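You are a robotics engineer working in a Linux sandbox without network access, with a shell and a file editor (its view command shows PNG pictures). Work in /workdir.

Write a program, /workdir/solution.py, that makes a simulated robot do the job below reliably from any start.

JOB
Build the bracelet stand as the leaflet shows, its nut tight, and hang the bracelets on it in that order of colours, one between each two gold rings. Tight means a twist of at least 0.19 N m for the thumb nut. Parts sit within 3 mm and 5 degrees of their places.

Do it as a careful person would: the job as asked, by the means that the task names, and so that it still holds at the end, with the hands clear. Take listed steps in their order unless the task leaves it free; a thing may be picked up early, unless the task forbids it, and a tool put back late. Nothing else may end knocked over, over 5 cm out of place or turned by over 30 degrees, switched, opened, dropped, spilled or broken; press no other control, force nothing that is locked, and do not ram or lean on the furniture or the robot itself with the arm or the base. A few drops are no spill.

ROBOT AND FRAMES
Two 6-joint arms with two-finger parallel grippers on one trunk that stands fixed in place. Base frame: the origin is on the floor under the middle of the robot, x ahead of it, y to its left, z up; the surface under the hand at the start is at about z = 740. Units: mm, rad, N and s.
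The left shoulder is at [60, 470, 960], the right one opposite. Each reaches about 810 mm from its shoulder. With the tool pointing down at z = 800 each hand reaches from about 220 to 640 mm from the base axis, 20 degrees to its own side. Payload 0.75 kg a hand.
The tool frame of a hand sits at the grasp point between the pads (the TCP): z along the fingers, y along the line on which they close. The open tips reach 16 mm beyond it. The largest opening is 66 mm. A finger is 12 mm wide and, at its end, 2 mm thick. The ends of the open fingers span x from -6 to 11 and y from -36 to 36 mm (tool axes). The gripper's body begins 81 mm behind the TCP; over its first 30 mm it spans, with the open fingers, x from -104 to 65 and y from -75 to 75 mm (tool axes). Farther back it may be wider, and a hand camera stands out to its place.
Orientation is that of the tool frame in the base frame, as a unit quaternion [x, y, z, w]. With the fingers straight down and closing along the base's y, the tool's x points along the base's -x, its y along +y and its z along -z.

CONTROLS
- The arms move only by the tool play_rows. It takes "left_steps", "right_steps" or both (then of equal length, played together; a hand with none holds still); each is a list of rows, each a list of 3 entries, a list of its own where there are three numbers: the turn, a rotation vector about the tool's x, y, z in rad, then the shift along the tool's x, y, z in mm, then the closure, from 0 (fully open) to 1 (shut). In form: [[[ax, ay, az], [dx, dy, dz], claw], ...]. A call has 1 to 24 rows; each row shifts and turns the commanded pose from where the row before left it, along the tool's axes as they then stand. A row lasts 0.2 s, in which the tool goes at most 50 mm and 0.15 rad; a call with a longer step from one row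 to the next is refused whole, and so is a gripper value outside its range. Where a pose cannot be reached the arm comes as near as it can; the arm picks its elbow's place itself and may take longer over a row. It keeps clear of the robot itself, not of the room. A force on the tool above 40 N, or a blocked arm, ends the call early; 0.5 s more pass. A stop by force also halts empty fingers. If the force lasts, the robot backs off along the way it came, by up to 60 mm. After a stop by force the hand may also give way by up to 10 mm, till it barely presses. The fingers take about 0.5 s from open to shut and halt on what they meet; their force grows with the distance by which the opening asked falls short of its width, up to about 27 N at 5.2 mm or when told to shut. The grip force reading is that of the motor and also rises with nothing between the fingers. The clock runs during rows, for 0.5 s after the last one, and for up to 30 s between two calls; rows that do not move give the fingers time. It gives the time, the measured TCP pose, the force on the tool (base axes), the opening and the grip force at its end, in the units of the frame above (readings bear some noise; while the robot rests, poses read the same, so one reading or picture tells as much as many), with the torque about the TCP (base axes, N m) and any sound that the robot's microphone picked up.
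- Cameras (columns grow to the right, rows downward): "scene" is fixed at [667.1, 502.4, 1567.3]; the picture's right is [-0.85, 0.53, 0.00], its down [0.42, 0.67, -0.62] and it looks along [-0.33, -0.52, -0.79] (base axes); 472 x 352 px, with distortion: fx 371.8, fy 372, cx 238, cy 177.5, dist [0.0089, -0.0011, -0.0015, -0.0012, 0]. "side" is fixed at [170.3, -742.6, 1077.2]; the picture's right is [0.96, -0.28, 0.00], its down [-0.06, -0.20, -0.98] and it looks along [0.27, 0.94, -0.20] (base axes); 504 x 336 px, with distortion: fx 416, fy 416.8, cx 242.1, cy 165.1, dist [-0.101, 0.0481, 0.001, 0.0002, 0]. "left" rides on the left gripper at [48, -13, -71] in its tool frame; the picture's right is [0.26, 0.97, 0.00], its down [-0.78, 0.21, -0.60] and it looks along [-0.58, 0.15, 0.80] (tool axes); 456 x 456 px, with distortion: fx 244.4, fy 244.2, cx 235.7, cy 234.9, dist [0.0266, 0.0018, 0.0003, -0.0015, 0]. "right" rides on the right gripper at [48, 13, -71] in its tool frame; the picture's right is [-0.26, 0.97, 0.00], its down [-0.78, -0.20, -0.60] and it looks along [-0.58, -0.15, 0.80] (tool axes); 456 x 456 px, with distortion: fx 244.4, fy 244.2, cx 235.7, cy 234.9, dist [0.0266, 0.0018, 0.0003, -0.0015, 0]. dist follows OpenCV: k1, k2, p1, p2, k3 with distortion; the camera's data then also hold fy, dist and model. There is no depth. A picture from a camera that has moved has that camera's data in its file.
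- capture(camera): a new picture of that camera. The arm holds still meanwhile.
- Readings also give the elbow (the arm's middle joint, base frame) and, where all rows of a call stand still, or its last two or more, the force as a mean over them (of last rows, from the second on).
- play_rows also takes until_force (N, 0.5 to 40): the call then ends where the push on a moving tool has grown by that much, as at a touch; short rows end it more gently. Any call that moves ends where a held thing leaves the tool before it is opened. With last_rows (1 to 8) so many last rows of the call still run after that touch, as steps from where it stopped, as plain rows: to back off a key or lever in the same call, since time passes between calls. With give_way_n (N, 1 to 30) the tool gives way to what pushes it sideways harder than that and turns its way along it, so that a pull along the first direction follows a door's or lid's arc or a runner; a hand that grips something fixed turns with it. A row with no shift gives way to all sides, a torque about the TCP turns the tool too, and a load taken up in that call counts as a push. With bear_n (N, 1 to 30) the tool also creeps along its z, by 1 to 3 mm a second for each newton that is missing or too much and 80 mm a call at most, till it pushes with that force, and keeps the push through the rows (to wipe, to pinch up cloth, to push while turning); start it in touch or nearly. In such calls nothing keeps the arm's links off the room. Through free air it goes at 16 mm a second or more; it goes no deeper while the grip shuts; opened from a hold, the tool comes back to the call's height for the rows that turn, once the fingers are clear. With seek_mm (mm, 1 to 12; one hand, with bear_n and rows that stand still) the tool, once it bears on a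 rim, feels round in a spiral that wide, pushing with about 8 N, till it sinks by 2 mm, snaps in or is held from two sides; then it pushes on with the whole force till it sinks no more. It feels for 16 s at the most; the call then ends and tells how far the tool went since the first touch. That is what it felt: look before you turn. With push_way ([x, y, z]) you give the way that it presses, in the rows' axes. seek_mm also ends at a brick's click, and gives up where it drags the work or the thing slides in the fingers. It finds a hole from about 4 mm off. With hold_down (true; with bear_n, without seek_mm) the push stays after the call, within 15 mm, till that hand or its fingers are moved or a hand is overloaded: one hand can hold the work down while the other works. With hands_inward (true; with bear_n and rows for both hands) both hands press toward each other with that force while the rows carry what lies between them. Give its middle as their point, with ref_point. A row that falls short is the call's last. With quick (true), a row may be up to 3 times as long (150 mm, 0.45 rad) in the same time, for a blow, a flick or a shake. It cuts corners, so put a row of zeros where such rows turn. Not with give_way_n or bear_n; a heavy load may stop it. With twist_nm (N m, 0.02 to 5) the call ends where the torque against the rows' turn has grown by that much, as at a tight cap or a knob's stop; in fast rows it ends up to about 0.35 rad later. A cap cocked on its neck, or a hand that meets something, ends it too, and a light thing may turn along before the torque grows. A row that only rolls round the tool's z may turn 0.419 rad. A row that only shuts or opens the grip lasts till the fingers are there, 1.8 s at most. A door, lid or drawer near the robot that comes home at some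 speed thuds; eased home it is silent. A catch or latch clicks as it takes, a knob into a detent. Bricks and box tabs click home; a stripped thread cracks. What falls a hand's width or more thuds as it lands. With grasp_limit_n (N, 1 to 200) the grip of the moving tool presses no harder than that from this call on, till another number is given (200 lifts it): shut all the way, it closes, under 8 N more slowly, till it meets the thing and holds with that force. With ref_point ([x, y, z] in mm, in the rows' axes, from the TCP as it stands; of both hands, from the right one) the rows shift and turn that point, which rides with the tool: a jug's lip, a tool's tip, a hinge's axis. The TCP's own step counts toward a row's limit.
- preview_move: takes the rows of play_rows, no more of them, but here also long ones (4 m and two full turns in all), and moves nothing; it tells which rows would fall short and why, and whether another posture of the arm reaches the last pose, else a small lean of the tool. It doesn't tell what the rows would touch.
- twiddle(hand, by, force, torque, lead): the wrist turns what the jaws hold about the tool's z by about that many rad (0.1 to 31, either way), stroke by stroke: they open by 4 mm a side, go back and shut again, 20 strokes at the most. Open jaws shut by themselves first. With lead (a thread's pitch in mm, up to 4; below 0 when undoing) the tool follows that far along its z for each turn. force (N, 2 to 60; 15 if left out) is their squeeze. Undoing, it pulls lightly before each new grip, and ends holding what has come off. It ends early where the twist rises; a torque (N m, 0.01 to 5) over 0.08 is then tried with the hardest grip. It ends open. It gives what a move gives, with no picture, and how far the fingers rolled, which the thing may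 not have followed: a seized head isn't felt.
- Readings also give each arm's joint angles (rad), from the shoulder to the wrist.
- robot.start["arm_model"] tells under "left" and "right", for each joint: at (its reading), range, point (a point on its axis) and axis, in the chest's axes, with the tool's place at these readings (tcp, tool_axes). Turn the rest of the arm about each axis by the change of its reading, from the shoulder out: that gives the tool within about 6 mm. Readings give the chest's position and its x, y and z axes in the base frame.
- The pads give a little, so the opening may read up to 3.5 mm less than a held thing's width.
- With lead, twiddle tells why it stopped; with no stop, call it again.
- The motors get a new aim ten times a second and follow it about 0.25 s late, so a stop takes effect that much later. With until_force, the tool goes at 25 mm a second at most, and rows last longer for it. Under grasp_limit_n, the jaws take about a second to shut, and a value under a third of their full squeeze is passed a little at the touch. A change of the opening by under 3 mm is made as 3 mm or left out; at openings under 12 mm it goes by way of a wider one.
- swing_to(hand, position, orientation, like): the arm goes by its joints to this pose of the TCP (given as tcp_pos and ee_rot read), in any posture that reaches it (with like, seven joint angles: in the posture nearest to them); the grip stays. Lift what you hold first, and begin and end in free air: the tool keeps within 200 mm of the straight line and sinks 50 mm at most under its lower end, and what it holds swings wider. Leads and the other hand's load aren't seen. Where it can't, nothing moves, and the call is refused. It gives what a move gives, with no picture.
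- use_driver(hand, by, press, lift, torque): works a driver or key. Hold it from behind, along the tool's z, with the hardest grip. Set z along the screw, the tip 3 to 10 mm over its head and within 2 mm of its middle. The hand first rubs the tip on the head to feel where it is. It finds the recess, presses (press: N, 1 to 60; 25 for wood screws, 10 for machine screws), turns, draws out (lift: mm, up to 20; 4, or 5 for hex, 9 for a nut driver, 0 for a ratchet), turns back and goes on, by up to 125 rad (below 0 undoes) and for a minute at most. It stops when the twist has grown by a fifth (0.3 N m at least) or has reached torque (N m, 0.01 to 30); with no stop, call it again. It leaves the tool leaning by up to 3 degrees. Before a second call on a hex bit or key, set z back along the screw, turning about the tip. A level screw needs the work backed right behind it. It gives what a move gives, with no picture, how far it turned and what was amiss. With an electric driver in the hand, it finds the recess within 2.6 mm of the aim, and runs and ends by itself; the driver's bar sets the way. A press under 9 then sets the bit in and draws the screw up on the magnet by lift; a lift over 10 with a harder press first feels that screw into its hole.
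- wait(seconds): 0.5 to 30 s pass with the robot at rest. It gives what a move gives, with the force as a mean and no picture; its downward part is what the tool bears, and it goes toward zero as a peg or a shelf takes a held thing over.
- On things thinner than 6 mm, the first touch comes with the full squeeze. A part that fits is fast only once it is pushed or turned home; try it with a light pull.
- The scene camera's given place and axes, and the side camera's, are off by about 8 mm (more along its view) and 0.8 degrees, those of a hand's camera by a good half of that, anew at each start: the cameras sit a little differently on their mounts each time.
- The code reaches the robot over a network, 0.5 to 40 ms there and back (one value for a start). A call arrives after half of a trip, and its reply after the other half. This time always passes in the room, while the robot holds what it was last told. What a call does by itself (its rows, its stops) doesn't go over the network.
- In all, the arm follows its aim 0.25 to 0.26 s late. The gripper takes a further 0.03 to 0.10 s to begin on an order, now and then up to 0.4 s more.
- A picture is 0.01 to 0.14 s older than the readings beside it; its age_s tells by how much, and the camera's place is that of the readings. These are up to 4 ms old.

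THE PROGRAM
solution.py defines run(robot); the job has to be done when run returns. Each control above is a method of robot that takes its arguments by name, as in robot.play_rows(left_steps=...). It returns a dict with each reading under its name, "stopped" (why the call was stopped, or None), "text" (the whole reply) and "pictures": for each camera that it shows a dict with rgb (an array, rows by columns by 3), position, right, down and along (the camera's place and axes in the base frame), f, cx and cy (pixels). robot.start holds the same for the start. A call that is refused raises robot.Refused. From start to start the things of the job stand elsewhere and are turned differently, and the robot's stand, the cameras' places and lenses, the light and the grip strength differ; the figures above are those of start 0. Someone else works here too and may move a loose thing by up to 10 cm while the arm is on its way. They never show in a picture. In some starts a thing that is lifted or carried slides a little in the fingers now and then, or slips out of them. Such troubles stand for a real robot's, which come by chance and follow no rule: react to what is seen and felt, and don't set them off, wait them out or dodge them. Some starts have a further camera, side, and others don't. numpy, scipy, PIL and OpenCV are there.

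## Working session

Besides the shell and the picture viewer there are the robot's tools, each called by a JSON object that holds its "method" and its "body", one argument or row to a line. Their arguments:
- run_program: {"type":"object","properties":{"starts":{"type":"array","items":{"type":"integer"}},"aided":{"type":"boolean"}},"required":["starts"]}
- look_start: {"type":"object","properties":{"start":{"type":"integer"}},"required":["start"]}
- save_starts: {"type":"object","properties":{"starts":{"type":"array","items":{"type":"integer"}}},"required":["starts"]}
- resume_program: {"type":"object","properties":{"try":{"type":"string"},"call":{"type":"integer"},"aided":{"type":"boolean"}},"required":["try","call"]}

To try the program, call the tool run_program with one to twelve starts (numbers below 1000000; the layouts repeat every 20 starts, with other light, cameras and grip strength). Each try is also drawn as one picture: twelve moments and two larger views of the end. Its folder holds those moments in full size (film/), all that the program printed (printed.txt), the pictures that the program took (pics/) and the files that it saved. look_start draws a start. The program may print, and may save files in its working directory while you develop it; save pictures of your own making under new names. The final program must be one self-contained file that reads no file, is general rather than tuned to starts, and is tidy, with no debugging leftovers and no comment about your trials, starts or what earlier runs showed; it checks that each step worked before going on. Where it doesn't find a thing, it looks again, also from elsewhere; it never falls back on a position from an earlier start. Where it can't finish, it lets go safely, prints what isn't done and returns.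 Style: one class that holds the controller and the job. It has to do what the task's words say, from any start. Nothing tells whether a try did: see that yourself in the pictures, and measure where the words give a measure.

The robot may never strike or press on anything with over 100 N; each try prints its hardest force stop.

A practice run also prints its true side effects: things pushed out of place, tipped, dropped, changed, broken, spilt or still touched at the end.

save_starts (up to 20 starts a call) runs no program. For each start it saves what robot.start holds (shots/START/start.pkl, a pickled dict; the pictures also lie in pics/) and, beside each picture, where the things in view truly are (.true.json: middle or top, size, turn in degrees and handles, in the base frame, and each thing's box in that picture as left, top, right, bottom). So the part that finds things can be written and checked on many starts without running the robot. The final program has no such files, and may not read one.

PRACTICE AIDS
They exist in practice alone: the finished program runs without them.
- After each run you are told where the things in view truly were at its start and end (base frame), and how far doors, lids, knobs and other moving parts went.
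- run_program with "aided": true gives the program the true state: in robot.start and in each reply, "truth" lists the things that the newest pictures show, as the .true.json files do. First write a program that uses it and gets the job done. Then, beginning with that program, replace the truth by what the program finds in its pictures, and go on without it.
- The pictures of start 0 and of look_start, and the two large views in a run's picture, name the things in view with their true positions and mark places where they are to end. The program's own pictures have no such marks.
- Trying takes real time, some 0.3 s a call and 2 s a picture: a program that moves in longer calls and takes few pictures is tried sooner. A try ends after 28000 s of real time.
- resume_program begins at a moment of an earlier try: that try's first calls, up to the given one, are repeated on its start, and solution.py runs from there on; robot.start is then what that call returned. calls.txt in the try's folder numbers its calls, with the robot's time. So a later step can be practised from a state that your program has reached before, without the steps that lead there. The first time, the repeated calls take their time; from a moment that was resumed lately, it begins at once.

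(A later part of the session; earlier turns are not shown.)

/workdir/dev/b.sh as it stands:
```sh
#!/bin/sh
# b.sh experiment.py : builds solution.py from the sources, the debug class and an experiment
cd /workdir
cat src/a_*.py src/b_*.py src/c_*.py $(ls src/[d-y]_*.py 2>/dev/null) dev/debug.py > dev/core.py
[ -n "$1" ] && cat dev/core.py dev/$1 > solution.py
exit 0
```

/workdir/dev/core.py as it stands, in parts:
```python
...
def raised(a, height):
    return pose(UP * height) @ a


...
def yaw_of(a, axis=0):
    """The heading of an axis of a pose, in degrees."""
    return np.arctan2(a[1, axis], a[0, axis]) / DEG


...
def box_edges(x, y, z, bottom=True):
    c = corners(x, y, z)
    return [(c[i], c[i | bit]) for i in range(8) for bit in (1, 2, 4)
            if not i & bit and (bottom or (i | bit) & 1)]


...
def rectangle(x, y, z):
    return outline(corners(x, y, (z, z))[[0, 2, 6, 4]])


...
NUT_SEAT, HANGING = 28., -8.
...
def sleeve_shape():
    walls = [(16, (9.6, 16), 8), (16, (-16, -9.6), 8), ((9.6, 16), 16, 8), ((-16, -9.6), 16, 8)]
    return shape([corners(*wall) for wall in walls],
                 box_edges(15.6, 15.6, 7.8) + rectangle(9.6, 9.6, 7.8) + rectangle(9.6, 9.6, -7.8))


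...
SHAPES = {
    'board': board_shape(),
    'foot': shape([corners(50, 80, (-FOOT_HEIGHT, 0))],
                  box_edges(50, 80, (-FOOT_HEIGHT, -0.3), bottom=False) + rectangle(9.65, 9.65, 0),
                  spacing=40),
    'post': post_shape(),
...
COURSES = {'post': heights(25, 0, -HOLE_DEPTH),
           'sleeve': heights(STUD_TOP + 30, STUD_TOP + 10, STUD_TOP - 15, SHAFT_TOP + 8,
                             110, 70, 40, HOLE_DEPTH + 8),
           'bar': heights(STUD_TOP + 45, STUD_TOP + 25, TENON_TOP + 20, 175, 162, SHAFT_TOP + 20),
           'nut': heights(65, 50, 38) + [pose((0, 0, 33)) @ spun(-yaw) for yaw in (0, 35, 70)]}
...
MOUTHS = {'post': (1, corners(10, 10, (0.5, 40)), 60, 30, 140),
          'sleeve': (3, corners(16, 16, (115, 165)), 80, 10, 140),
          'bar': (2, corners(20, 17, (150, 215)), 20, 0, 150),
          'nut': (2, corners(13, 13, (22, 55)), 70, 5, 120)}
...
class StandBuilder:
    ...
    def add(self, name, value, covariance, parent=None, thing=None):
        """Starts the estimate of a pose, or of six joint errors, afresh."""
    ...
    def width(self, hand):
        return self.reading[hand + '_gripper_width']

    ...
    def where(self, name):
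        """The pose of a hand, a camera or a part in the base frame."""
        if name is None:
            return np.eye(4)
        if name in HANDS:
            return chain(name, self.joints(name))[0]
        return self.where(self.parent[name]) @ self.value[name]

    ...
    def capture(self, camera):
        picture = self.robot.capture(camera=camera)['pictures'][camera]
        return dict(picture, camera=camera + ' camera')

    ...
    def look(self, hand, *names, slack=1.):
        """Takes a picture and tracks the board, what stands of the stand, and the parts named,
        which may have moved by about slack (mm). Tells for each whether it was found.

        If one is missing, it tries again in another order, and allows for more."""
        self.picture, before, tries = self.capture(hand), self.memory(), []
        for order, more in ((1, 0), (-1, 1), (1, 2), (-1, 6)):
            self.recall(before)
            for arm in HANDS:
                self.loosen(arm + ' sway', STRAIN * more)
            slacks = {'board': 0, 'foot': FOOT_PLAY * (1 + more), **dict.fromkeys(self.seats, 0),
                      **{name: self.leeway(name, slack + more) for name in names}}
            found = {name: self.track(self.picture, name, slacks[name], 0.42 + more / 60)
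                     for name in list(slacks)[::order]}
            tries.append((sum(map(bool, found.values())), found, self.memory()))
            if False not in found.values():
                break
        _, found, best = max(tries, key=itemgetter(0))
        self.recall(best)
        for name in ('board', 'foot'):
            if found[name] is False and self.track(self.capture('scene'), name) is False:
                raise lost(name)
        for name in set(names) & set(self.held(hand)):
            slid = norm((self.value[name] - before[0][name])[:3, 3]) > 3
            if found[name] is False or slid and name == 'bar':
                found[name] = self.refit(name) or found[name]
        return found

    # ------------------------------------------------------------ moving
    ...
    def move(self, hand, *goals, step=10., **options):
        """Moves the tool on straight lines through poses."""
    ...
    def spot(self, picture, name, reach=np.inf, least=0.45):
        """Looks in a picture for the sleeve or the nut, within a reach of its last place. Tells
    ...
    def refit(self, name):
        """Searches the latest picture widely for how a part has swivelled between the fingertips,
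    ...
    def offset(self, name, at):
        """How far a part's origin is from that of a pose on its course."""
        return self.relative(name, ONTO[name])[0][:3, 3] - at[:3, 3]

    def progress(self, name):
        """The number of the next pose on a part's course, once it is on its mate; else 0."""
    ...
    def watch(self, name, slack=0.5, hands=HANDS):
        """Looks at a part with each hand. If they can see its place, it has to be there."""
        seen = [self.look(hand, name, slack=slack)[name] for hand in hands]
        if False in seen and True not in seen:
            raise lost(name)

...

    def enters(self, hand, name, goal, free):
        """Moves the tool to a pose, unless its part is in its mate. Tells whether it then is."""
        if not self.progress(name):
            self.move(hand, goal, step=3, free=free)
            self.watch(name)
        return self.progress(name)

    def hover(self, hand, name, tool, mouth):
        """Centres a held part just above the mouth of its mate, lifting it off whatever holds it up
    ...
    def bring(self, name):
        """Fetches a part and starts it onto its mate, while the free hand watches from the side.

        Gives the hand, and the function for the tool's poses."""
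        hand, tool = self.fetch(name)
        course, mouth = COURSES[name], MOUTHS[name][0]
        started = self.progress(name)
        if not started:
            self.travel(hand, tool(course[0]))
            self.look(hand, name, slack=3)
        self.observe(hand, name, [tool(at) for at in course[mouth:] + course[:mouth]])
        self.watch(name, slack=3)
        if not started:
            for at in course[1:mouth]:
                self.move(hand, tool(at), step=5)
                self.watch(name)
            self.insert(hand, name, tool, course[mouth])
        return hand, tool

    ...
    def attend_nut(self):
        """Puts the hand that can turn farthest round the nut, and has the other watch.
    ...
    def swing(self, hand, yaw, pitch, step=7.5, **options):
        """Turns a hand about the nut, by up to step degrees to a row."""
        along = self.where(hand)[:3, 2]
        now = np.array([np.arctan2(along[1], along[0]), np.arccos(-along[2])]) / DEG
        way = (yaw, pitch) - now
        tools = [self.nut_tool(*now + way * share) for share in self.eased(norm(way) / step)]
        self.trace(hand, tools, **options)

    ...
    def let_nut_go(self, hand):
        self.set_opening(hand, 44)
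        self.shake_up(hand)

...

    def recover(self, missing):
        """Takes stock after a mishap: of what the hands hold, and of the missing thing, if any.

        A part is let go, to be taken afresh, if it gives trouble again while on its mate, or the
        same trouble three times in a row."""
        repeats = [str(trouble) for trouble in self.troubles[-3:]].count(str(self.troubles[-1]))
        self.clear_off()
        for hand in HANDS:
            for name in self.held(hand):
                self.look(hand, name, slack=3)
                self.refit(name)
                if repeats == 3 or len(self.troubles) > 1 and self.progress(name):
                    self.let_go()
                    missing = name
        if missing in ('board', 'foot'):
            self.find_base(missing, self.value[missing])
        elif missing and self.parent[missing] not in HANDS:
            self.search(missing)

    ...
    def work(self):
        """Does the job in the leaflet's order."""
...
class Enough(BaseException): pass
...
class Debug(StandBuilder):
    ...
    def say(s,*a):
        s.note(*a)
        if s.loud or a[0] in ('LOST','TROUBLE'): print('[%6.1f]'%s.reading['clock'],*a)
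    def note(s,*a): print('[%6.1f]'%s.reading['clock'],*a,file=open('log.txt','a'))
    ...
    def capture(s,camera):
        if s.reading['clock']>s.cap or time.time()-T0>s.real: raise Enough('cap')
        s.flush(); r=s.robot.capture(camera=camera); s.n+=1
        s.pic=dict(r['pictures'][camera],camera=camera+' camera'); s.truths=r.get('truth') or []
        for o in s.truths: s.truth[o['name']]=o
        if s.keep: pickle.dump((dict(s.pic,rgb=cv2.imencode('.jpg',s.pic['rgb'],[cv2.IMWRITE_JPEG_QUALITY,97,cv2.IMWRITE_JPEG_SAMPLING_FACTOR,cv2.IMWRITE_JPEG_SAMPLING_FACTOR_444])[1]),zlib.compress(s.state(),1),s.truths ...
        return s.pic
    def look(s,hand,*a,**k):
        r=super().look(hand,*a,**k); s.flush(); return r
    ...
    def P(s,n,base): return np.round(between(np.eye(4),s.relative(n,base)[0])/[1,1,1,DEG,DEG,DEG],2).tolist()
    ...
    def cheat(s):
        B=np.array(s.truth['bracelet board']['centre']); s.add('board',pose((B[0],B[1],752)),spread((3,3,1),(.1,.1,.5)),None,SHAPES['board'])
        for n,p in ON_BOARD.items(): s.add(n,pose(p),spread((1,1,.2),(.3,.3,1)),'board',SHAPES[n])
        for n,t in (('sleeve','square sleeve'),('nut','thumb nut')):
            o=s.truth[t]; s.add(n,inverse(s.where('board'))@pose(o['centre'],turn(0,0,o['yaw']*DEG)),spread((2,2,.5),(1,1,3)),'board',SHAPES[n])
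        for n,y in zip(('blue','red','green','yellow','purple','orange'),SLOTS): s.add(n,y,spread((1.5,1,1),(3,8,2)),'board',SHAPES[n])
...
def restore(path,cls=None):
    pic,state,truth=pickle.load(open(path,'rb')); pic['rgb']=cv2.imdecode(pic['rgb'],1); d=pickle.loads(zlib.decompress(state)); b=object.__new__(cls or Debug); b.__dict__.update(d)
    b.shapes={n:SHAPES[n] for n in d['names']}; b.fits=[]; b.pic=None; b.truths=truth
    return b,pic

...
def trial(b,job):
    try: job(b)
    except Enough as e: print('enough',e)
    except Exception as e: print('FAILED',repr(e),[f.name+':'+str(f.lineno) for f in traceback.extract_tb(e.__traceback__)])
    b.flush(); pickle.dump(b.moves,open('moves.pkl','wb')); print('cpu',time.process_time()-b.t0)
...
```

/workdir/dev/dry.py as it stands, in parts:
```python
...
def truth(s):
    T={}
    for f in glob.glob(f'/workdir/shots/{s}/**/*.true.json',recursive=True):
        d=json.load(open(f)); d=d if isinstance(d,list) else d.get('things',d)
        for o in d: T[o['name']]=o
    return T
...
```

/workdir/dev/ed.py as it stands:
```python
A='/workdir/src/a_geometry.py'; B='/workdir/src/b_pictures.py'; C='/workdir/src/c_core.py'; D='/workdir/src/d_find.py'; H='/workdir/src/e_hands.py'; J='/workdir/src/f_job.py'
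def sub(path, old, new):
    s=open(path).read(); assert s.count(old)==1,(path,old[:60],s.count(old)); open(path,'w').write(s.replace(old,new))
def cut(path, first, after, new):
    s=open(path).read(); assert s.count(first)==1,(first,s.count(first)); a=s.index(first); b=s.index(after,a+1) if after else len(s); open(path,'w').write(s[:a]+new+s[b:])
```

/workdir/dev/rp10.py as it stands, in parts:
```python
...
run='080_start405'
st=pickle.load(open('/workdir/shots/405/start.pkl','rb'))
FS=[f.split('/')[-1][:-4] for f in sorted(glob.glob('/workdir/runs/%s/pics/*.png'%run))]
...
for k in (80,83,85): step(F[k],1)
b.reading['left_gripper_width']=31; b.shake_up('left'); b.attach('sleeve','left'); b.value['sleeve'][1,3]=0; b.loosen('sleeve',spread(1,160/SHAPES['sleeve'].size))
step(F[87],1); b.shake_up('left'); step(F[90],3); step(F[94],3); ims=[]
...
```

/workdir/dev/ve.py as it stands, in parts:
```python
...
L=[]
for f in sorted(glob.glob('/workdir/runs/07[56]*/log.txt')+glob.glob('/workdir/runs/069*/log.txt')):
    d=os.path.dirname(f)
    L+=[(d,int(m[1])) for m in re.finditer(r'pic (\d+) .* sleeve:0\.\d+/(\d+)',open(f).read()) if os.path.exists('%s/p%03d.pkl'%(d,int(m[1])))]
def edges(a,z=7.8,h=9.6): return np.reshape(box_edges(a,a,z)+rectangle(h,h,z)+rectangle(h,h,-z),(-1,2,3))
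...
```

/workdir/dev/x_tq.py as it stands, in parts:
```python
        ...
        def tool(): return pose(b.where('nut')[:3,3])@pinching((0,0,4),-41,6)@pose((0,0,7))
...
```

```bash
cd /workdir && python - <<'E'
exec(open('dev/ed.py').read())
sub(A,"box_edges(15.6, 15.6, 7.8)","box_edges(15.8, 15.8, 7.8)")
sub(J,'''            for at in course[1:mouth]:
                self.move(hand, tool(at), step=5)
                self.watch(name)
            self.insert''','''            for at in course[1:mouth]:
                self.line_up(hand, name, tool, at)
            self.insert''')
sub(J,'''    def enters(self, hand''','''    def line_up(self, hand, name, tool, at):
        """Moves a held part to a pose on its course, and again if it is seen off to the side."""
        for _ in range(4):
            self.move(hand, tool(at), step=5)
            self.watch(name)
            self.say('LINE', name, self.offset(name, at))
            if norm(self.offset(name, at)[:2]) < 2.5:
                return

    def enters(self, hand''')
sub(J,'''    def recover(self, missing):''','''    def back_out(self, hand, name):
        """Lifts a held part that is stuck short of its mate's mouth to the start of its course."""
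        *aside, height = self.offset(name, COURSES[name][0])
        if name in MOUTHS and norm(aside) < 15 and height < -3 and not self.progress(name):
            self.move(hand, raised(self.where(hand), -height), step=4)
            self.look(hand, name, slack=3)

    def recover(self, missing):''')
sub(J,'''                self.refit(name)
                if repeats''','''                self.refit(name)
                self.back_out(hand, name)
                if repeats''')
E
sh dev/b.sh; cd dev; sed -i "s|b.value\['sleeve'\]\[1,3\]=0; ||" rp10.py; python rp10.py 2>&1 | cut -c1-200 | sed 's/ in post//; s/in hand/H/; s/stretch/s/; s/boa:[^ ]* //; s/foo:[^ ]* //; s/read.*\] / /' | awk 'NR<24 || NR%8==0'
cat > ve2.py <<'E'
from core import *
import re,glob,sys,copy
def edges(a,z=7.8,h=9.6): return np.reshape(box_edges(a,a,z)+rectangle(h,h,z)+rectangle(h,h,-z),(-1,2,3))
for d in sorted(glob.glob('/workdir/runs/07[56]*')+glob.glob('/workdir/runs/040*')):
    for n in range(2,12):
        out=[]
        for a in (15.6,15.8):
            SHAPES['sleeve'].edges=edges(a)
            try:
                b,pic=restore('%s/p%03d.pkl'%(d,n)); b.capture=lambda c:pic; b.flush=lambda:0; b.note=lambda *a:0
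                h=pic['camera'].split()[0]
                if h=='scene' or 'foot' not in b.shapes: break
                for k,v in dict(seats={},lying=set()).items(): b.__dict__.setdefault(k,v)
                b.look(h)
                ok=b.spot(pic,'sleeve')
            except Exception as e: out.append(repr(e)[:60]); break
            out.append('%d %s %s'%(ok,b.dbg[0][1] if b.dbg else '',b.P('sleeve','board')[:3]+[round(yaw_of(b.value['sleeve'])%90)] if ok else ''))
        if any(o[0]!='0' for o in out): print(d[-12:],n,' | '.join(out),b.truth.get('square sleeve',{}).get('centre'),b.truth.get('square sleeve',{}).get('yaw',0)%90)
E
time python ve2.py 2>&1 | awk '!s[$1 $3]++ || $3==1' | head -50
```

```text
True
080_l True [ 61.4 334.6 -10.8] axis [ 0.4 -0. ] yaw -21.8 H [122.7 334.2  -4.3]  sle:0.77/49
083_l True [ 61.5 334.5 -10.8] axis [ 0.4 -0. ] yaw -21.7 H [122.6 334.2  -4.3]  sle:0.80/61
085_l True [ 61.5 334.6 -10.6] axis [ 0.4 -0.1] yaw -21.7 H [122.4 334.3  -4.1]  sle:0.61/42
087_l True [ 62.1 333.5 -10.3] axis [0.3 0.3] yaw -22.3 H [ 3.5 -0.3 16.4]  sle:0.56/35
090_l True [ 63.  331.7  33.7] axis [0.2 0.4] yaw -22.5 H [ 3.7 -0.3 16.3]  sle:0.74/50
094_l True [  6.9  -1.9 219.5] axis [-1.6 -1.3] yaw 0.1 H [ 3.6 -0.3 16.3]  pos:0.53/30 sle:0.69/52
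099_l True [  7.   -1.7 219.4] axis [-1.7 -1.3] yaw 0.0 H [ 3.6 -0.2 16.3]  pos:0.49/28 sle:0.70/52
100_r True [  9.9  -1.9 217.1] axis [-1.9 -2.3] yaw 0.7 H [ 3.5 -0.3 16.3]  pos:0.72/66 sle:0.55/37
102_l True [  5.   -0.5 199.6] axis [-2.  -1.7] yaw 2.3 H [ 3.6 -0.2 16.3]  pos:0.53/44 sle:0.64/50
103_r True [  7.   -0.2 198.9] axis [-1.7 -1.7] yaw 2.1 H [ 3.3 -0.2 16.6]  pos:0.68/62 sle:0.69/28
105_l True [  6.3  -1.1 193.6] axis [-3.5  0.2] yaw 2.1 H [ 3.3 -0.2 16.6]  pos:0.59/50 sle:0.65/49
106_r True [  6.8  -1.  193.4] axis [-3.6  0.2] yaw 1.9 H [ 3.3 -0.1 16.7]  pos:0.69/64 sle:0.68/26
109_l True [  7.3  -0.8 193.4] axis [-5.5  1.5] yaw 1.7 H [ 3.3 -0.1 16.7]  pos:0.60/54 sle:0.64/48
110_r True [  6.5  -0.9 193.7] axis [-5.8  1.6] yaw 1.5 H [ 3.2 -0.1 16.7]  pos:0.73/68 sle:0.66/25
112_l True [  5.1  -2.5 152.2] axis [-1.5 -0.3] yaw 4.6 H [-8.4  0.7 12.8]  pos:0.69/88 sle:0.82/32
113_r True [  0.9  -2.2 145.8] axis [12.  -0.7] yaw -0.0 H [-5.6  0.5 13.7]  pos:0.86/51 sle:0.59/17
115_l True [  0.4  -3.4 149.8] axis [16.   0.4] yaw 2.9 H [-2.3  0.  12.6]  pos:0.68/84 sle:0.54/34
116_r True [ -0.1  -3.6 149.4] axis [17.7  0.5] yaw 2.4 H [-2.  -0.  12.9]  pos:0.88/54 sle:0.68/17
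119_l True [  3.1  -2.9 144. ] axis [16.6  0.2] yaw 2.1 H [-2.1  0.2 13.5]  pos:0.67/84 sle:0.46/29
120_r True [  1.9  -3.1 145.3] axis [15.   0.1] yaw 2.6 H [-3.   0.3 13.1]  pos:0.86/51 sle:0.62/19
122_l True [  1.5  -2.9 146.3] axis [14.8 -0.3] yaw 2.7 H [-2.4  0.3 13.3]  pos:0.67/85 sle:0.53/29
123_r True [  1.9  -2.8 146.5] axis [14.3 -0.3] yaw 2.6 H [-2.5  0.3 13.1]  pos:0.86/52 sle:0.60/16
125_l True [  1.3  -2.8 144.5] axis [10.3 -0.5] yaw 4.4 H [-2.4  0.2 13. ]  pos:0.68/86 sle:0.59/32
138_l True [ -1.2  -3.  145.4] axis [3.9 0.4] yaw 4.6 H [-2.3  0.2 12.5]  pos:0.67/83 sle:0.54/30
152_l True [ -0.1  -2.8 143.6] axis [2.1 0.2] yaw 3.2 H [-2.3  0.1 12.3]  pos:0.82/95 sle:0.63/31
165_l True [ -0.1  -2.9 143.9] axis [1.1 0.6] yaw 2.3 H [-2.4  0.1 12.2]  pos:0.82/95 sle:0.62/31
177_l True [ -1.1  -3.3 146.7] axis [1.9 0.1] yaw 2.5 H [-2.4  0.  12.1]  pos:0.72/87 sle:0.66/31
190_l True [ -0.7  -3.1 144.5] axis [ 0.3 -0. ] yaw 2.2 H [-2.4  0.  12. ]  pos:0.80/93 sle:0.67/32
203_l True [ -1.5  -2.6 148.3] axis [0.6 0.2] yaw 1.9 H [-2.4 -0.  12. ]  pos:0.73/86 sle:0.68/32
Traceback (most recent call last):
  File "/workdir/dev/ve2.py", line 18, in <module>
    if any(o[0]!='0' for o in out): print(d[-12:],n,' | '.join(out),b.truth.get('square sleeve',{}).get('centre'),b.truth.get('square sleeve',{}).get('yaw',0)%90)
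                                                                    ^
NameError: name 'b' is not defined
real	0m0.571s
user	0m0.688s
sys	0m0.056s
```

```bash
cd /workdir/dev && sed -i "s|+glob.glob('/workdir/runs/040\*')|+glob.glob('/workdir/runs/069_start241')|" ve2.py && time python ve2.py 2>&1 | head -40
cat > ve3.py <<'E'
from rp import *
import glob,re
def edges(a,z=7.8,h=9.6): return np.reshape(box_edges(a,a,z)+rectangle(h,h,z)+rectangle(h,h,-z),(-1,2,3))
print(sorted(os.listdir('/workdir/shots'),key=int)[-50:])
E
python ve3.py; grep -l "spot(" *.py; cat x_sv.py
```

```text
069_start241 4 1 [0.87] [-165.47, 7.85, -3.96, 41] | 1 [0.76] [-165.61, 7.76, -3.97, 41] [370.0, 42.0, 748.0] 42.0
069_start241 10 1 [0.82] [-165.39, 7.95, -3.97, 42] | 1 [0.66] [-165.45, 7.86, -3.99, 41] [370.0, 42.0, 748.0] 42.0
075_start101 4 1 [0.73] [-163.57, 8.06, -3.97, 43] | 1 [0.71] [-164.41, 7.75, -3.92, 42] [370.0, 42.0, 748.0] 42.0
075_start101 7 1 [0.78] [-163.52, 6.24, -3.99, 42] | 1 [0.7] [-163.55, 6.28, -3.99, 41] [370.0, 42.0, 748.0] 42.0
075_start318 4 1 [0.9] [98.49, 170.38, 7.97, 74] | 1 [0.81] [98.46, 170.35, 7.98, 74] [533.0, 256.0, 760.0] 75.0
075_start318 6 1 [0.83] [98.28, 171.03, 7.96, 74] | 1 [0.72] [98.25, 170.97, 7.97, 75] [533.0, 256.0, 760.0] 75.0
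075_start318 8 1 [0.81] [98.69, 171.84, 8.01, 74] | 1 [0.78] [98.68, 171.81, 7.98, 74] [533.0, 256.0, 760.0] 75.0
/075_start87 4 0 [0.77]  | 1 [0.76] [150.44, 225.75, 3.52, 4] [634.0, 311.0, 756.0] 0.0
/075_start87 6 1 [0.71] [154.21, 226.06, 1.64, 2] | 1 [0.7] [153.95, 226.09, 1.82, 1] [634.0, 311.0, 756.0] 0.0
/075_start87 8 1 [0.76] [150.88, 226.23, 2.48, 88] | 1 [0.77] [148.43, 226.28, 5.49, 3] [634.0, 311.0, 756.0] 0.0
/075_start87 10 0 [0.82]  | 1 [0.72] [147.26, 217.08, 4.64, 1] [634.0, 311.0, 756.0] 0.0
/075_start96 4 1 [0.79] [-164.09, -1.46, -3.99, 62] | 1 [0.77] [-165.16, -2.09, -3.97, 61] [371.0, 32.0, 748.0] 61.0
/075_start96 10 1 [0.79] [-164.73, -1.86, -3.99, 61] | 1 [0.73] [-164.83, -1.96, -4.0, 60] [371.0, 32.0, 748.0] 61.0
076_start318 4 1 [0.91] [98.5, 170.35, 7.98, 74] | 1 [0.84] [98.47, 170.26, 7.98, 75] [533.0, 256.0, 760.0] 75.0
076_start318 6 1 [0.82] [98.63, 171.07, 7.97, 75] | 1 [0.7] [98.64, 171.03, 7.97, 74] [533.0, 256.0, 760.0] 75.0
076_start318 8 1 [0.83] [98.73, 171.75, 8.01, 74] | 1 [0.79] [98.75, 171.94, 7.98, 74] [533.0, 256.0, 760.0] 75.0
076_start325 4 1 [0.89] [29.87, 317.59, -3.98, 65] | 1 [0.83] [30.11, 318.43, -3.99, 64] [564.0, 356.0, 748.0] 64.0
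076_start325 6 1 [0.72] [28.52, 321.89, -3.89, 65] | 1 [0.69] [28.67, 322.08, -3.95, 65] [564.0, 356.0, 748.0] 64.0
['12', '13', '14', '15', '16', '17', '18', '19', '351', '405', '5000', '5001', '5002', '5003', '5004', '5005', '5006', '5007', '5008', '5009', '5010', '5011', '5012', '5013', '5014', '5015', '5016', '5017', '5018', '5019', '5020', '5021', '5022', '5023', '5024', '5025', '5026', '5027', '5028', '5029', '5030', '5031', '5032', '5033', '5034', '5035', '5036', '5037', '5038', '5039']
core.py
dry.py
g2.py
g3.py
gs.py
rp10.py
ve2.py
def run(robot): trial(Debug(robot),job)
def job(b):
    for h in HANDS: b.find_fingers(dict(b.robot.start['pictures'][h],camera=h+' camera'))
    b.say(b.find_board(b.capture('scene')))
    for n,y in zip(('blue','red','green','yellow','purple','orange'),SLOTS): b.add(n,pose((RACK_X,y,40)),spread((1.5,1,1),(3,8,2)),'board',BRACELET)
    for h in HANDS:
        b.look(h); b.park(h); b.look(h)
    for h,spots in (('left',((-90,230),(90,230),(110,0))),('right',((-120,0),(-90,-230),(90,-230)))):
        for x,y in spots:
            n=b.n; b.view(h,apply(b.where('board'),corners(around(x,45),around(y,60),(85,85))[::2]),-20*SIDE[h],72,220,"post"); b.say(h,x,y,b.n>n,b.where(h)[:3,3].round())
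        b.park(h)
    b.view('left',apply(b.where('board'),[(240,0,100)]),-20,25,330,"post")
    b.show('board',base=None)
real	1m21.520s
user	2m35.319s
sys	0m0.873s
```

```bash
cd /workdir && cat > dev/x_probe.py <<'E'
class Probe(Debug):
    forced=set()
    def insert(s,hand,name,tool,mouth):
        if name not in s.forced:
            s.forced.add(name)
            if not s.hover(hand,name,tool,mouth): raise RuntimeError('forced '+name)
        super().insert(hand,name,tool,mouth)
    def back_out(s,hand,name):
        a=s.offset(name,COURSES[name][0]); super().back_out(hand,name); print('back',name,a,s.offset(name,COURSES[name][0]))
    def yaws(s):
        T={o['name']:o for o in s.robot.capture(camera='scene')['truth']}
        return [T[n]['yaw'] for n in('thumb nut','velvet bar','marble foot') if n in T]
    def stroke(s,hand,first,last,pitch):
        r=super().stroke(hand,first,last,pitch)
        if s.value['nut'][2,3]<NUT_SEAT+1.2: s.say('TRUE',hand,first,last,pitch,r,s.yaws())
        return r
    def grip_nut(s,hand,*a):
        super().grip_nut(hand,*a); s.note('  grip',s.reading[hand+'_finger_force'],s.width(hand))
    def hang(s,name):
        hand,first,last,pitch=s.attend_nut(); m=(first+last)/2
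        for shut in (0,1,0,1):
            if shut: s.grip_nut(hand,m+25,pitch)
            else: s.swing(hand,m+25,pitch)
            out=[]; g=s.reading[hand+'_finger_force']
            for yaw in (m+15,m+5,m-5,m-15,m-25):
                with suppress(RuntimeError): s.swing(hand,yaw,pitch,3,free=not shut)
                r=s.where(hand)[:3,3]-s.where('nut')[:3,3]
                out.append('%.2f'%(s.reading[hand+'_moment'][2]+np.cross(r/1000,s.reading[hand+'_force'])[2]))
            if shut: s.let_nut_go(hand)
            print(hand,'shut' if shut else 'open',g,' '.join(out),s.yaws())
        raise Enough('nut done')
def run(robot):
    b=Probe(robot); b.keep=False; trial(b,lambda b:b.work())
E
for d in runs/080_*; do case $d in *405) ;; *) rm -rf $d/pics;; esac; done; rm -f runs/04[0-5]*/p*.pkl; sh dev/b.sh x_probe.py; du -sh runs
```

```text
1.9G	runs
```

{"method": "run_program", "body": {
  "starts": [405,401,316,400],
  "aided": true
}}

```text
start 405: the program ran to its end; ended at 1174 s after 685 calls; force stops 0; side effects: none; picture: runs/082_start405/film.png
truly, at the start (base frame, mm): square post middle [638.0, -175.0, 846.0], turned -90.0 degrees; square sleeve middle [564.0, 356.0, 748.0], turned 64.0 degrees; velvet bar middle [430.0, 35.0, 780.0], turned -90.0 degrees; bead bracelet middle [527.0, 230.0, 792.0], turned -178.0 degrees; bead bracelet middle [527.0, -210.0, 792.0], turned -178.0 degrees; bead bracelet middle [527.0, -110.0, 792.0], turned -178.0 degrees; bead bracelet middle [527.0, 280.0, 792.0], turned -178.0 degrees; bead bracelet middle [527.0, 180.0, 792.0], turned -178.0 degrees; bead bracelet middle [527.0, -160.0, 792.0], turned -178.0 degrees; thumb nut middle [635.0, 260.0, 760.0], turned 90.0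 degrees; bracelet board middle [535.0, 35.0, 761.0], turned -90.0 degrees; marble foot middle [595.0, 35.0, 765.0], turned -90.0 degrees
truly, at the end (base frame, mm): square post middle [592.0, 38.0, 851.0], turned -90.0 degrees; square sleeve middle [594.0, 36.0, 786.0], turned 90.0 degrees; velvet bar middle [590.0, 41.0, 913.0], turned -90.0 degrees; bead bracelet middle [527.0, 232.0, 792.0], turned -90.0 degrees; bead bracelet middle [527.0, -208.0, 792.0], turned -90.0 degrees; bead bracelet middle [527.0, -108.0, 792.0], turned -90.0 degrees; bead bracelet middle [527.0, 282.0, 792.0], turned -90.0 degrees; bead bracelet middle [527.0, 182.0, 792.0], turned -90.0 degrees; bead bracelet middle [527.0, -158.0, 792.0], turned -90.0 degrees; thumb nut middle [589.0, 42.0, 941.0], turned 130.0 degrees; marble foot middle [595.0, 35.0, 765.0], turned -90.0 degrees; bracelet board middle [535.0, 35.0, 761.0], turned -90.0 degrees; bracelet stand leaflet middle [812.0, -14.0, 873.0], turned -88.0 degrees
Mishap: forced post.
[  81.8] TROUBLE post forced post ['mount:2035', 'lower:2012', 'bring:2007', 'insert:2459']
back post [ -0.6  -0.1 -18.7] [ 0.4 -0.2 -0.7]
Mishap: forced sleeve.
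[ 193.6] TROUBLE sleeve forced sleeve ['mount:2035', 'lower:2012', 'bring:2007', 'insert:2459']
back sleeve [  3.2   1.3 -68.1] [ 0.3 -0.4 -6. ]
Mishap: forced bar.
[ 363.0] TROUBLE bar forced bar ['mount:2035', 'lower:2012', 'bring:2007', 'insert:2459']
back bar [ -0.5   0.  -30.9] [ 0.9 -0.1  1.9]
Mishap: forced nut.
[ 514.2] TROUBLE nut forced nut ['tighten:2139', 'start_nut:2056', 'bring:2007', 'insert:2459']
back nut [ -2.1   0.7 -27.2] [-2.6  0.7  1.3]
left open 0.1 0.11 0.07 0.00 0.09 0.08 [133.0, -90.0, -90.0]
left shut 27.9 0.43 0.24 0.05 0.25 0.38 [131.0, -90.0, -90.0]
left open 0.1 0.09 0.04 -0.00 0.09 0.12 [131.0, -90.0, -90.0]
left shut 28.3 0.41 0.26 0.08 0.05 0.19 [130.0, -90.0, -90.0]
enough nut done
cpu 122.16112463099999

start 401: the program ran to its end; ended at 1332 s after 773 calls; force stops 0; side effects: none; picture: runs/082_start401/film.png
truly, at the start (base frame, mm): square post middle [638.0, -175.0, 846.0], turned -90.0 degrees; square sleeve middle [370.0, 42.0, 748.0], turned 132.0 degrees; velvet bar middle [430.0, 35.0, 780.0], turned -90.0 degrees; bead bracelet middle [527.0, 230.0, 792.0], turned -178.0 degrees; bead bracelet middle [527.0, -210.0, 792.0], turned -178.0 degrees; bead bracelet middle [527.0, -110.0, 792.0], turned -178.0 degrees; bead bracelet middle [527.0, 280.0, 792.0], turned -178.0 degrees; bead bracelet middle [527.0, 180.0, 792.0], turned -178.0 degrees; bead bracelet middle [527.0, -160.0, 792.0], turned -178.0 degrees; thumb nut middle [631.0, 245.0, 760.0], turned -30.0 degrees; bracelet board middle [535.0, 35.0, 761.0], turned -90.0 degrees; marble foot middle [595.0, 35.0, 765.0], turned -90.0 degrees
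truly, at the end (base frame, mm): square post middle [593.0, 35.0, 850.0], turned -93.0 degrees; square sleeve middle [593.0, 35.0, 786.0], turned 87.0 degrees; velvet bar middle [593.0, 35.0, 913.0], turned -92.0 degrees; bead bracelet middle [527.0, 229.0, 792.0], turned 90.0 degrees; bead bracelet middle [527.0, -211.0, 792.0], turned 90.0 degrees; bead bracelet middle [527.0, -111.0, 792.0], turned 90.0 degrees; bead bracelet middle [527.0, 279.0, 792.0], turned 90.0 degrees; bead bracelet middle [527.0, 179.0, 792.0], turned 90.0 degrees; bead bracelet middle [527.0, -161.0, 792.0], turned 90.0 degrees; thumb nut middle [593.0, 35.0, 941.0], turned 26.0 degrees; marble foot middle [593.0, 35.0, 765.0], turned -92.0 degrees; bracelet board middle [535.0, 35.0, 761.0], turned -90.0 degrees; bracelet stand leaflet middle [825.0, -4.0, 873.0], turned -84.0 degrees
Mishap: forced post.
[  87.6] TROUBLE post forced post ['mount:2035', 'lower:2012', 'bring:2007', 'insert:2459']
back post [ -1.3  -1.2 -23.7] [-1.6 -0.7 -1.3]
Mishap: forced sleeve.
[ 208.4] TROUBLE sleeve forced sleeve ['mount:2035', 'lower:2012', 'bring:2007', 'insert:2459']
back sleeve [ -0.3  -0.9 -69.2] [-0.2 -0.7 -0.9]
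Mishap: forced bar.
[ 326.4] TROUBLE bar forced bar ['mount:2035', 'lower:2012', 'bring:2007', 'insert:2459']
back bar [ -0.1  -0.6 -34.6] [ 1.  -1.5  0.9]
Mishap: the nut is not where it should be.
[ 405.3] TROUBLE nut the nut is not where it should be ['tighten:2139', 'start_nut:2056', 'bring:1996', 'fetch:1906', 'pick_up:1829', 'take:1784', 'watch:1765']
Mishap: forced nut.
[ 526.3] TROUBLE nut forced nut ['tighten:2139', 'start_nut:2056', 'bring:2007', 'insert:2459']
back nut [ -2.9  -1.3 -23.3] [-4.8 -1.2  7.5]
left open 0.1 0.12 0.05 0.09 0.11 0.15 [29.0, -92.0, -92.0]
left shut 33.1 0.34 0.12 0.27 0.46 0.34 [27.0, -92.0, -92.0]
left open 0.1 0.14 0.05 0.10 0.13 0.14 [27.0, -92.0, -92.0]
left shut 33.1 0.35 0.16 0.24 0.48 0.40 [26.0, -92.0, -92.0]
enough nut done
cpu 135.767364767

start 316: the program ran to its end; ended at 1247 s after 713 calls; force stops 0; side effects: none; picture: runs/082_start316/film.png
truly, at the start (base frame, mm): square post middle [638.0, -175.0, 846.0], turned -90.0 degrees; square sleeve middle [371.0, 32.0, 748.0], turned 61.0 degrees; velvet bar middle [430.0, 35.0, 780.0], turned -90.0 degrees; bead bracelet middle [527.0, 230.0, 792.0], turned -178.0 degrees; bead bracelet middle [527.0, -210.0, 792.0], turned -178.0 degrees; bead bracelet middle [527.0, -110.0, 792.0], turned -178.0 degrees; bead bracelet middle [527.0, 280.0, 792.0], turned -178.0 degrees; bead bracelet middle [527.0, 180.0, 792.0], turned -178.0 degrees; bead bracelet middle [527.0, -160.0, 792.0], turned -178.0 degrees; thumb nut middle [635.0, 260.0, 760.0], turned 90.0 degrees; bracelet board middle [535.0, 35.0, 761.0], turned -90.0 degrees; marble foot middle [595.0, 35.0, 765.0], turned -90.0 degrees
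truly, at the end (base frame, mm): square post middle [594.0, 35.0, 850.0], turned -93.0 degrees; square sleeve middle [594.0, 36.0, 786.0], turned 87.0 degrees; velvet bar middle [594.0, 35.0, 913.0], turned -91.0 degrees; bead bracelet middle [527.0, 231.0, 792.0], turned -90.0 degrees; bead bracelet middle [527.0, -209.0, 792.0], turned -90.0 degrees; bead bracelet middle [527.0, -109.0, 792.0], turned -90.0 degrees; bead bracelet middle [527.0, 281.0, 792.0], turned -90.0 degrees; bead bracelet middle [527.0, 181.0, 792.0], turned -90.0 degrees; bead bracelet middle [527.0, -159.0, 792.0], turned -90.0 degrees; thumb nut middle [594.0, 35.0, 941.0], turned 137.0 degrees; marble foot middle [594.0, 35.0, 765.0], turned -92.0 degrees; bracelet board middle [535.0, 35.0, 761.0], turned -90.0 degrees; bracelet stand leaflet middle [818.0, 26.0, 873.0], turned -94.0 degrees
Mishap: forced post.
[ 121.0] TROUBLE post forced post ['mount:2035', 'lower:2012', 'bring:2007', 'insert:2459']
back post [  0.7   0.4 -18.7] [1.6 0.7 0.5]
Mishap: forced sleeve.
[ 266.3] TROUBLE sleeve forced sleeve ['mount:2035', 'lower:2012', 'bring:2007', 'insert:2459']
back sleeve [  0.7  -1.1 -67.8] [ 1.7 -0.5 -0.6]
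Mishap: forced bar.
[ 378.2] TROUBLE bar forced bar ['mount:2035', 'lower:2012', 'bring:2007', 'insert:2459']
back bar [  0.4   0.  -32.4] [ 1.1  0.3 -1.2]
Mishap: forced nut.
[ 562.5] TROUBLE nut forced nut ['tighten:2139', 'start_nut:2056', 'bring:2007', 'insert:2459']
back nut [ -2.8  -1.4 -25.3] [ 1.5 -1.4  3.3]
left open 0.1 0.06 0.03 -0.01 0.08 0.15 [140.0, -91.0, -91.0]
left shut 33.0 0.32 0.02 0.41 0.44 0.33 [139.0, -91.0, -91.0]
left open 0.0 0.09 0.05 0.06 0.08 0.12 [139.0, -91.0, -91.0]
left shut 33.5 0.35 0.13 0.33 0.46 0.38 [137.0, -91.0, -92.0]
enough nut done
cpu 121.33077707000001

start 400: the program ran to its end; ended at 1139 s after 658 calls; force stops 0; side effects: none; picture: runs/082_start400/film.png
truly, at the start (base frame, mm): square post middle [538.0, -175.0, 846.0], turned -90.0 degrees; square sleeve middle [461.0, 324.0, 760.0], turned 131.0 degrees; velvet bar middle [330.0, 35.0, 780.0], turned -90.0 degrees; bead bracelet middle [427.0, 230.0, 792.0], turned -171.0 degrees; bead bracelet middle [427.0, -210.0, 792.0], turned -171.0 degrees; bead bracelet middle [427.0, -110.0, 792.0], turned -171.0 degrees; bead bracelet middle [427.0, 280.0, 792.0], turned -171.0 degrees; bead bracelet middle [427.0, 180.0, 792.0], turned -171.0 degrees; bead bracelet middle [427.0, -160.0, 792.0], turned -171.0 degrees; thumb nut middle [535.0, 260.0, 760.0], turned 90.0 degrees; bracelet board middle [435.0, 35.0, 761.0], turned -90.0 degrees; marble foot middle [495.0, 35.0, 765.0], turned -90.0 degrees
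truly, at the end (base frame, mm): square post middle [495.0, 35.0, 850.0], turned -91.0 degrees; square sleeve middle [495.0, 35.0, 786.0], turned 178.0 degrees; velvet bar middle [495.0, 35.0, 913.0], turned -90.0 degrees; bead bracelet middle [427.0, 231.0, 792.0], turned -90.0 degrees; bead bracelet middle [427.0, -209.0, 792.0], turned -90.0 degrees; bead bracelet middle [427.0, -109.0, 792.0], turned -90.0 degrees; bead bracelet middle [427.0, 281.0, 792.0], turned -90.0 degrees; bead bracelet middle [427.0, 181.0, 792.0], turned -90.0 degrees; bead bracelet middle [427.0, -159.0, 792.0], turned -90.0 degrees; thumb nut middle [495.0, 35.0, 941.0], turned 118.0 degrees; marble foot middle [495.0, 35.0, 765.0], turned -90.0 degrees; bracelet board middle [435.0, 35.0, 761.0], turned -90.0 degrees; bracelet stand leaflet middle [714.0, -19.0, 873.0], turned -85.0 degrees
Mishap: forced post.
[ 147.8] TROUBLE post forced post ['mount:2035', 'lower:2012', 'bring:2007', 'insert:2459']
back post [  0.7  -0.3 -22.6] [-0.3 -0.4  1.3]
Mishap: forced sleeve.
[ 262.1] TROUBLE sleeve forced sleeve ['mount:2035', 'lower:2012', 'bring:2007', 'insert:2459']
back sleeve [  0.8  -0.3 -68.6] [ 0.7 -0.4  1. ]
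Mishap: forced bar.
[ 374.3] TROUBLE bar forced bar ['mount:2035', 'lower:2012', 'bring:2007', 'insert:2459']
back bar [  0.2  -0.6 -33.4] [ 0.1 -0.7 -1.5]
Mishap: forced nut.
[ 552.5] TROUBLE nut forced nut ['tighten:2139', 'start_nut:2056', 'bring:2007', 'insert:2459']
back nut [ -3.    0.5 -23.5] [-3.7  0.7  0.2]
left open 0.1 0.12 0.07 0.03 0.03 0.07 [122.0, -89.0, -90.0]
left shut 32.9 0.22 0.49 0.27 0.15 0.26 [120.0, -90.0, -90.0]
left open 0.0 0.09 0.08 0.02 0.04 0.06 [120.0, -90.0, -90.0]
left shut 33.0 0.03 0.48 0.25 0.09 0.33 [118.0, -90.0, -90.0]
enough nut done
cpu 129.99495080900002
```

```bash
cd /workdir && cp v/final_079.py solution.py; for d in runs/081_*; do echo $d; grep -E "LINE|PECK|STROKE|TRUE|HELD|CAUGHT" $d/log.txt | cut -c1-90 | sed 's/  */ /g' | awk '{printf "%s; ", substr($0,index($0,"]")+2)}'; echo; grep " grip " $d/log.txt | tail -1; done
```

```text
runs/081_*
grep: runs/081_*/log.txt: No such file or directory
grep: runs/081_*/log.txt: No such file or directory
```

```bash
cd /workdir && for d in runs/082_*; do echo $d; grep -E "LINE|PECK|STROKE|TRUE|HELD|CAUGHT|ASKEW|FOOT" $d/log.txt | cut -c1-80 | sed 's/  */ /g; s/TRUE left [-0-9.]* [-0-9.]* [0-9]* //; s/\.0\b//g' | sed -E 's/(PECK [a-z]+ \[[^,]*,[^,]*,[^,]*),.*/\1]/; s/(ASKEW [0-9.]+).*/\1/' | awk '{printf "%s; ", substr($0,index($0,"]")+2)}'; echo; done
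```

```text
runs/082_start316
PECK post [0.34, 0.49, -4.86]; LINE sleeve [ 0.4 -0.6 -4.9]; LINE sleeve [1.3 0.1 4.4]; LINE sleeve [1.2 0.4 0.6]; LINE sleeve [-0.9 0.2 0.2]; PECK sleeve [-0.17, -0.45, 136.82]; LINE bar [0.4 1.2 0.9]; LINE bar [-0.1 -0. 2.7]; PECK bar [-0.46, -0.51, 187.97]; LINE nut [ 1.1 -1.5 9.9]; LINE nut [-0.8 -0.3 5.1]; PECK nut [-0.32, 0.19, 33.62]; STROKE left 5 -80 56; False [34, -90, -90]; False [-46, -88, -90]; False [-104, -89, -90]; False [-162, -89, -90]; False [140, -88, -90]; False [81, -88, -90]; False [22, -88, -90]; False [-33, -89, -90]; False [-92, -89, -90]; False [-150, -90, -90]; False [154, -88, -90]; True [152, -90, -90]; False [142, -91, -91]; False [140, -91, -91]; True [140, -91, -91]; FOOT [59.94, 0.48, 26.27, 0.02, -0.17, -1.28] 0.33 [-0.33, 0.13, 135.04; STROKE left 5 -85 56; 
runs/082_start400
PECK post [-0.51, 0.16, -6.94]; LINE sleeve [ 0.2 -0.6 1.8]; LINE sleeve [-0.1 -0.2 0.3]; LINE sleeve [-1.2 -1.5 -2.4]; LINE sleeve [-0.2 -0.7 1.1]; PECK sleeve [0.25, -0.48, 138.71]; LINE bar [ 0. 0.8 -1.3]; LINE bar [-0.9 0.4 -0.4]; PECK bar [0.03, -0.18, 189.49]; LINE nut [1.3 0. 1. ]; LINE nut [ 0.6 -0.2 0.2]; PECK nut [0.09, 0.13, 33.88]; STROKE left 20 -95 50; False [71, -91, -90]; False [-44, -91, -90]; False [-159, -89, -90]; False [150, -90, -90]; True [143, -91, -90]; False [126, -90, -90]; False [123, -90, -90]; False [123, -89, -90]; True [122, -89, -90]; FOOT [60.63, -0.38, 26.07, 0.05, -0, -0.16] 0.66 [-0.48, -0.23, 135; STROKE left 20 -95 50; ASKEW 0.4; STROKE left 20 -95 50; 
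runs/082_start401
HELD UP post [1.91, 2.17, 11.47, 0.42, -0.12, 0.05]; PECK post [-0.5, 0.29, -5.37]; LINE sleeve [-0.7 0.2 -2.2]; LINE sleeve [-1.7 -1.8 -0.1]; LINE sleeve [-0.9 -0.1 -1.4]; LINE sleeve [-0.4 -0.3 2.9]; PECK sleeve [0.38, -0.32, 136.25]; LINE bar [ 0.7 0.6 -3.5]; LINE bar [ 0.5 -0.3 -2.2]; PECK bar [-0.02, 0.04, 186.83]; LINE nut [ 1.3 1.4 15.7]; LINE nut [-0.7 1.7 0.6]; PECK nut [0.2, 0.74, 33.53]; STROKE left 5 -85 56; False [-175, -92, -90]; False [95, -92, -90]; False [5, -91, -90]; False [-55, -92, -90]; False [-112, -91, -90]; False [-175, -92, -90]; False [125, -91, -90]; False [71, -90, -90]; True [47, -89, -90]; False [41, -89, -91]; False [34, -91, -91]; False [34, -90, -91]; False [33, -90, -91]; False [32, -91, -91]; False [31, -91, -92]; False [30, -91, -92]; True [30, -91, -92]; FOOT [58.14, -0.08, 26.24, -0.07, -0.01, -2.24] 1 [-0.12, -0.49, 135.; STROKE left 5 -85 56; ASKEW 1.08; ASKEW 0.42; STROKE left 5 -85 56; 
runs/082_start405
PECK post [0.19, 0.44, -5.1]; LINE sleeve [2.4 1. 2.3]; LINE sleeve [ 0.4 0.8 -3.8]; LINE sleeve [ 0.3 -0.3 2.2]; LINE sleeve [-0.5 0.9 -5. ]; LINE sleeve [ 0.3 -0.3 -0.2]; PECK sleeve [-0.75, -0.53, 137.73]; LINE bar [ 0.1 0.3 -2.5]; LINE bar [-4.5 3.3 6.4]; LINE bar [0.6 0.3 0.3]; PECK bar [0.17, -0.01, 195.57]; PECK bar [-0.12, -0.74, 186.27]; LINE nut [ 0.2 -0.8 1.4]; LINE nut [ 1. 0.1 -0.1]; PECK nut [-0.38, 0.12, 33.83]; STROKE left 0 -80 56; False [171, -91, -90]; False [93, -92, -90]; False [14, -92, -90]; False [-44, -92, -90]; False [-104, -92, -90]; False [-164, -92, -90]; False [149, -92, -90]; False [140, -90, -90]; True [139, -92, -90]; False [131, -92, -90]; True [131, -92, -90]; FOOT [59.77, -0.06, 26.04, 0.02, 0.11, -0] 1.17 [-0.31, 0.38, 135.18,; STROKE left 5 -80 56; ASKEW 1.07; ASKEW 0.36; STROKE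 left 5 -80 56; 
```

```bash
cd /workdir && python - <<'E'
import glob,re,collections
A=[];Bq=[];C=[]
for f in sorted(glob.glob('runs/0[5-8]*/log.txt')):
    S=re.findall(r'stroke (True|False) (\d+) ([\d.]+)',open(f).read())
    if not S: continue
    T=[(i,int(s[1]),float(s[2])) for i,s in enumerate(S) if s[0]=='True']
    if T: A.append(T[0][1])
    else: C.append((f[5:-8],S[-1]))
    if len(T)>1: Bq.append(T[1][0]-T[0][0])
    elif T: C.append((f[5:-8],'one',T,S[-1]))
    if '082' in f: print(f,len(S),T)
print('slow strokes up to first stop',sorted(collections.Counter(A).items()))
print('strokes from first to second',sorted(collections.Counter(Bq).items()))
print(C)
L=[l.split() for l in open('runs/080_start405/calls.txt')]
t=[float(l[1]) for l in L]
print([(l[0],round(b-a,1)) for l,a,b in zip(L[1:],t,t[1:]) if 1050<b<1600 and b-a>3.3 and l[3][0]=='p'])
E
```

```text
runs/082_start316/log.txt 32 [(28, 10, 27.75), (31, 13, 27.85)]
runs/082_start400/log.txt 24 [(19, 2, 27.93), (23, 6, 27.84)]
runs/082_start401/log.txt 34 [(25, 6, 27.44), (33, 14, 27.73)]
runs/082_start405/log.txt 32 [(29, 6, 27.75), (31, 8, 27.68)]
slow strokes up to first stop [(2, 6), (3, 10), (4, 6), (5, 5), (6, 7), (7, 4), (8, 3), (9, 1), (10, 1), (12, 1)]
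strokes from first to second [(1, 19), (2, 8), (3, 5), (4, 3), (5, 3), (7, 1), (8, 3), (10, 1), (12, 1)]
[]
[('473', 4.6), ('477', 5.8), ('480', 4.8), ('484', 5.8), ('487', 4.6), ('491', 5.4), ('494', 4.6), ('506', 5.3), ('509', 4.5), ('513', 5.4), ('516', 4.5), ('520', 5.4), ('523', 4.6), ('527', 5.4), ('530', 4.5), ('534', 5.7), ('537', 4.5), ('541', 5.7), ('544', 4.5), ('548', 5.4), ('551', 4.5), ('555', 6.1), ('558', 4.6), ('562', 6.1), ('565', 4.5), ('569', 6.2), ('572', 4.6), ('576', 6.1), ('579', 4.5), ('583', 6.1), ('586', 4.5), ('590', 5.8), ('593', 4.6), ('597', 5.7), ('600', 4.5), ('604', 5.3), ('607', 4.5), ('613', 5.3), ('616', 4.5), ('620', 5.1), ('622', 4.1), ('626', 5.5), ('628', 4.1), ('632', 6.4), ('634', 4.1), ('638', 5.1), ('640', 4.2), ('644', 5.5), ('646', 4.2), ('650', 7.1), ('652', 3.9), ('656', 9.1), ('658', 4.1), ('664', 6.3), ('666', 3.9), ('670', 6.0), ('672', 3.9), ('678', 6.7), ('680', 3.9), ('684', 7.6), ('686', 4.1), ('690', 7.2), ('692', 4.1), ('696', 6.3), ('698', 4.2), ('702', 5.2), ('704', 4.1), ('708', 7.5), ('710', 4.1), ('714', 6.3), ('716', 4.2), ('720', 6.8), ('722', 4.1), ('726', 7.9), ('730', 4.4), ('731', 4.8), ('734', 6.5), ('736', 3.8)]
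```

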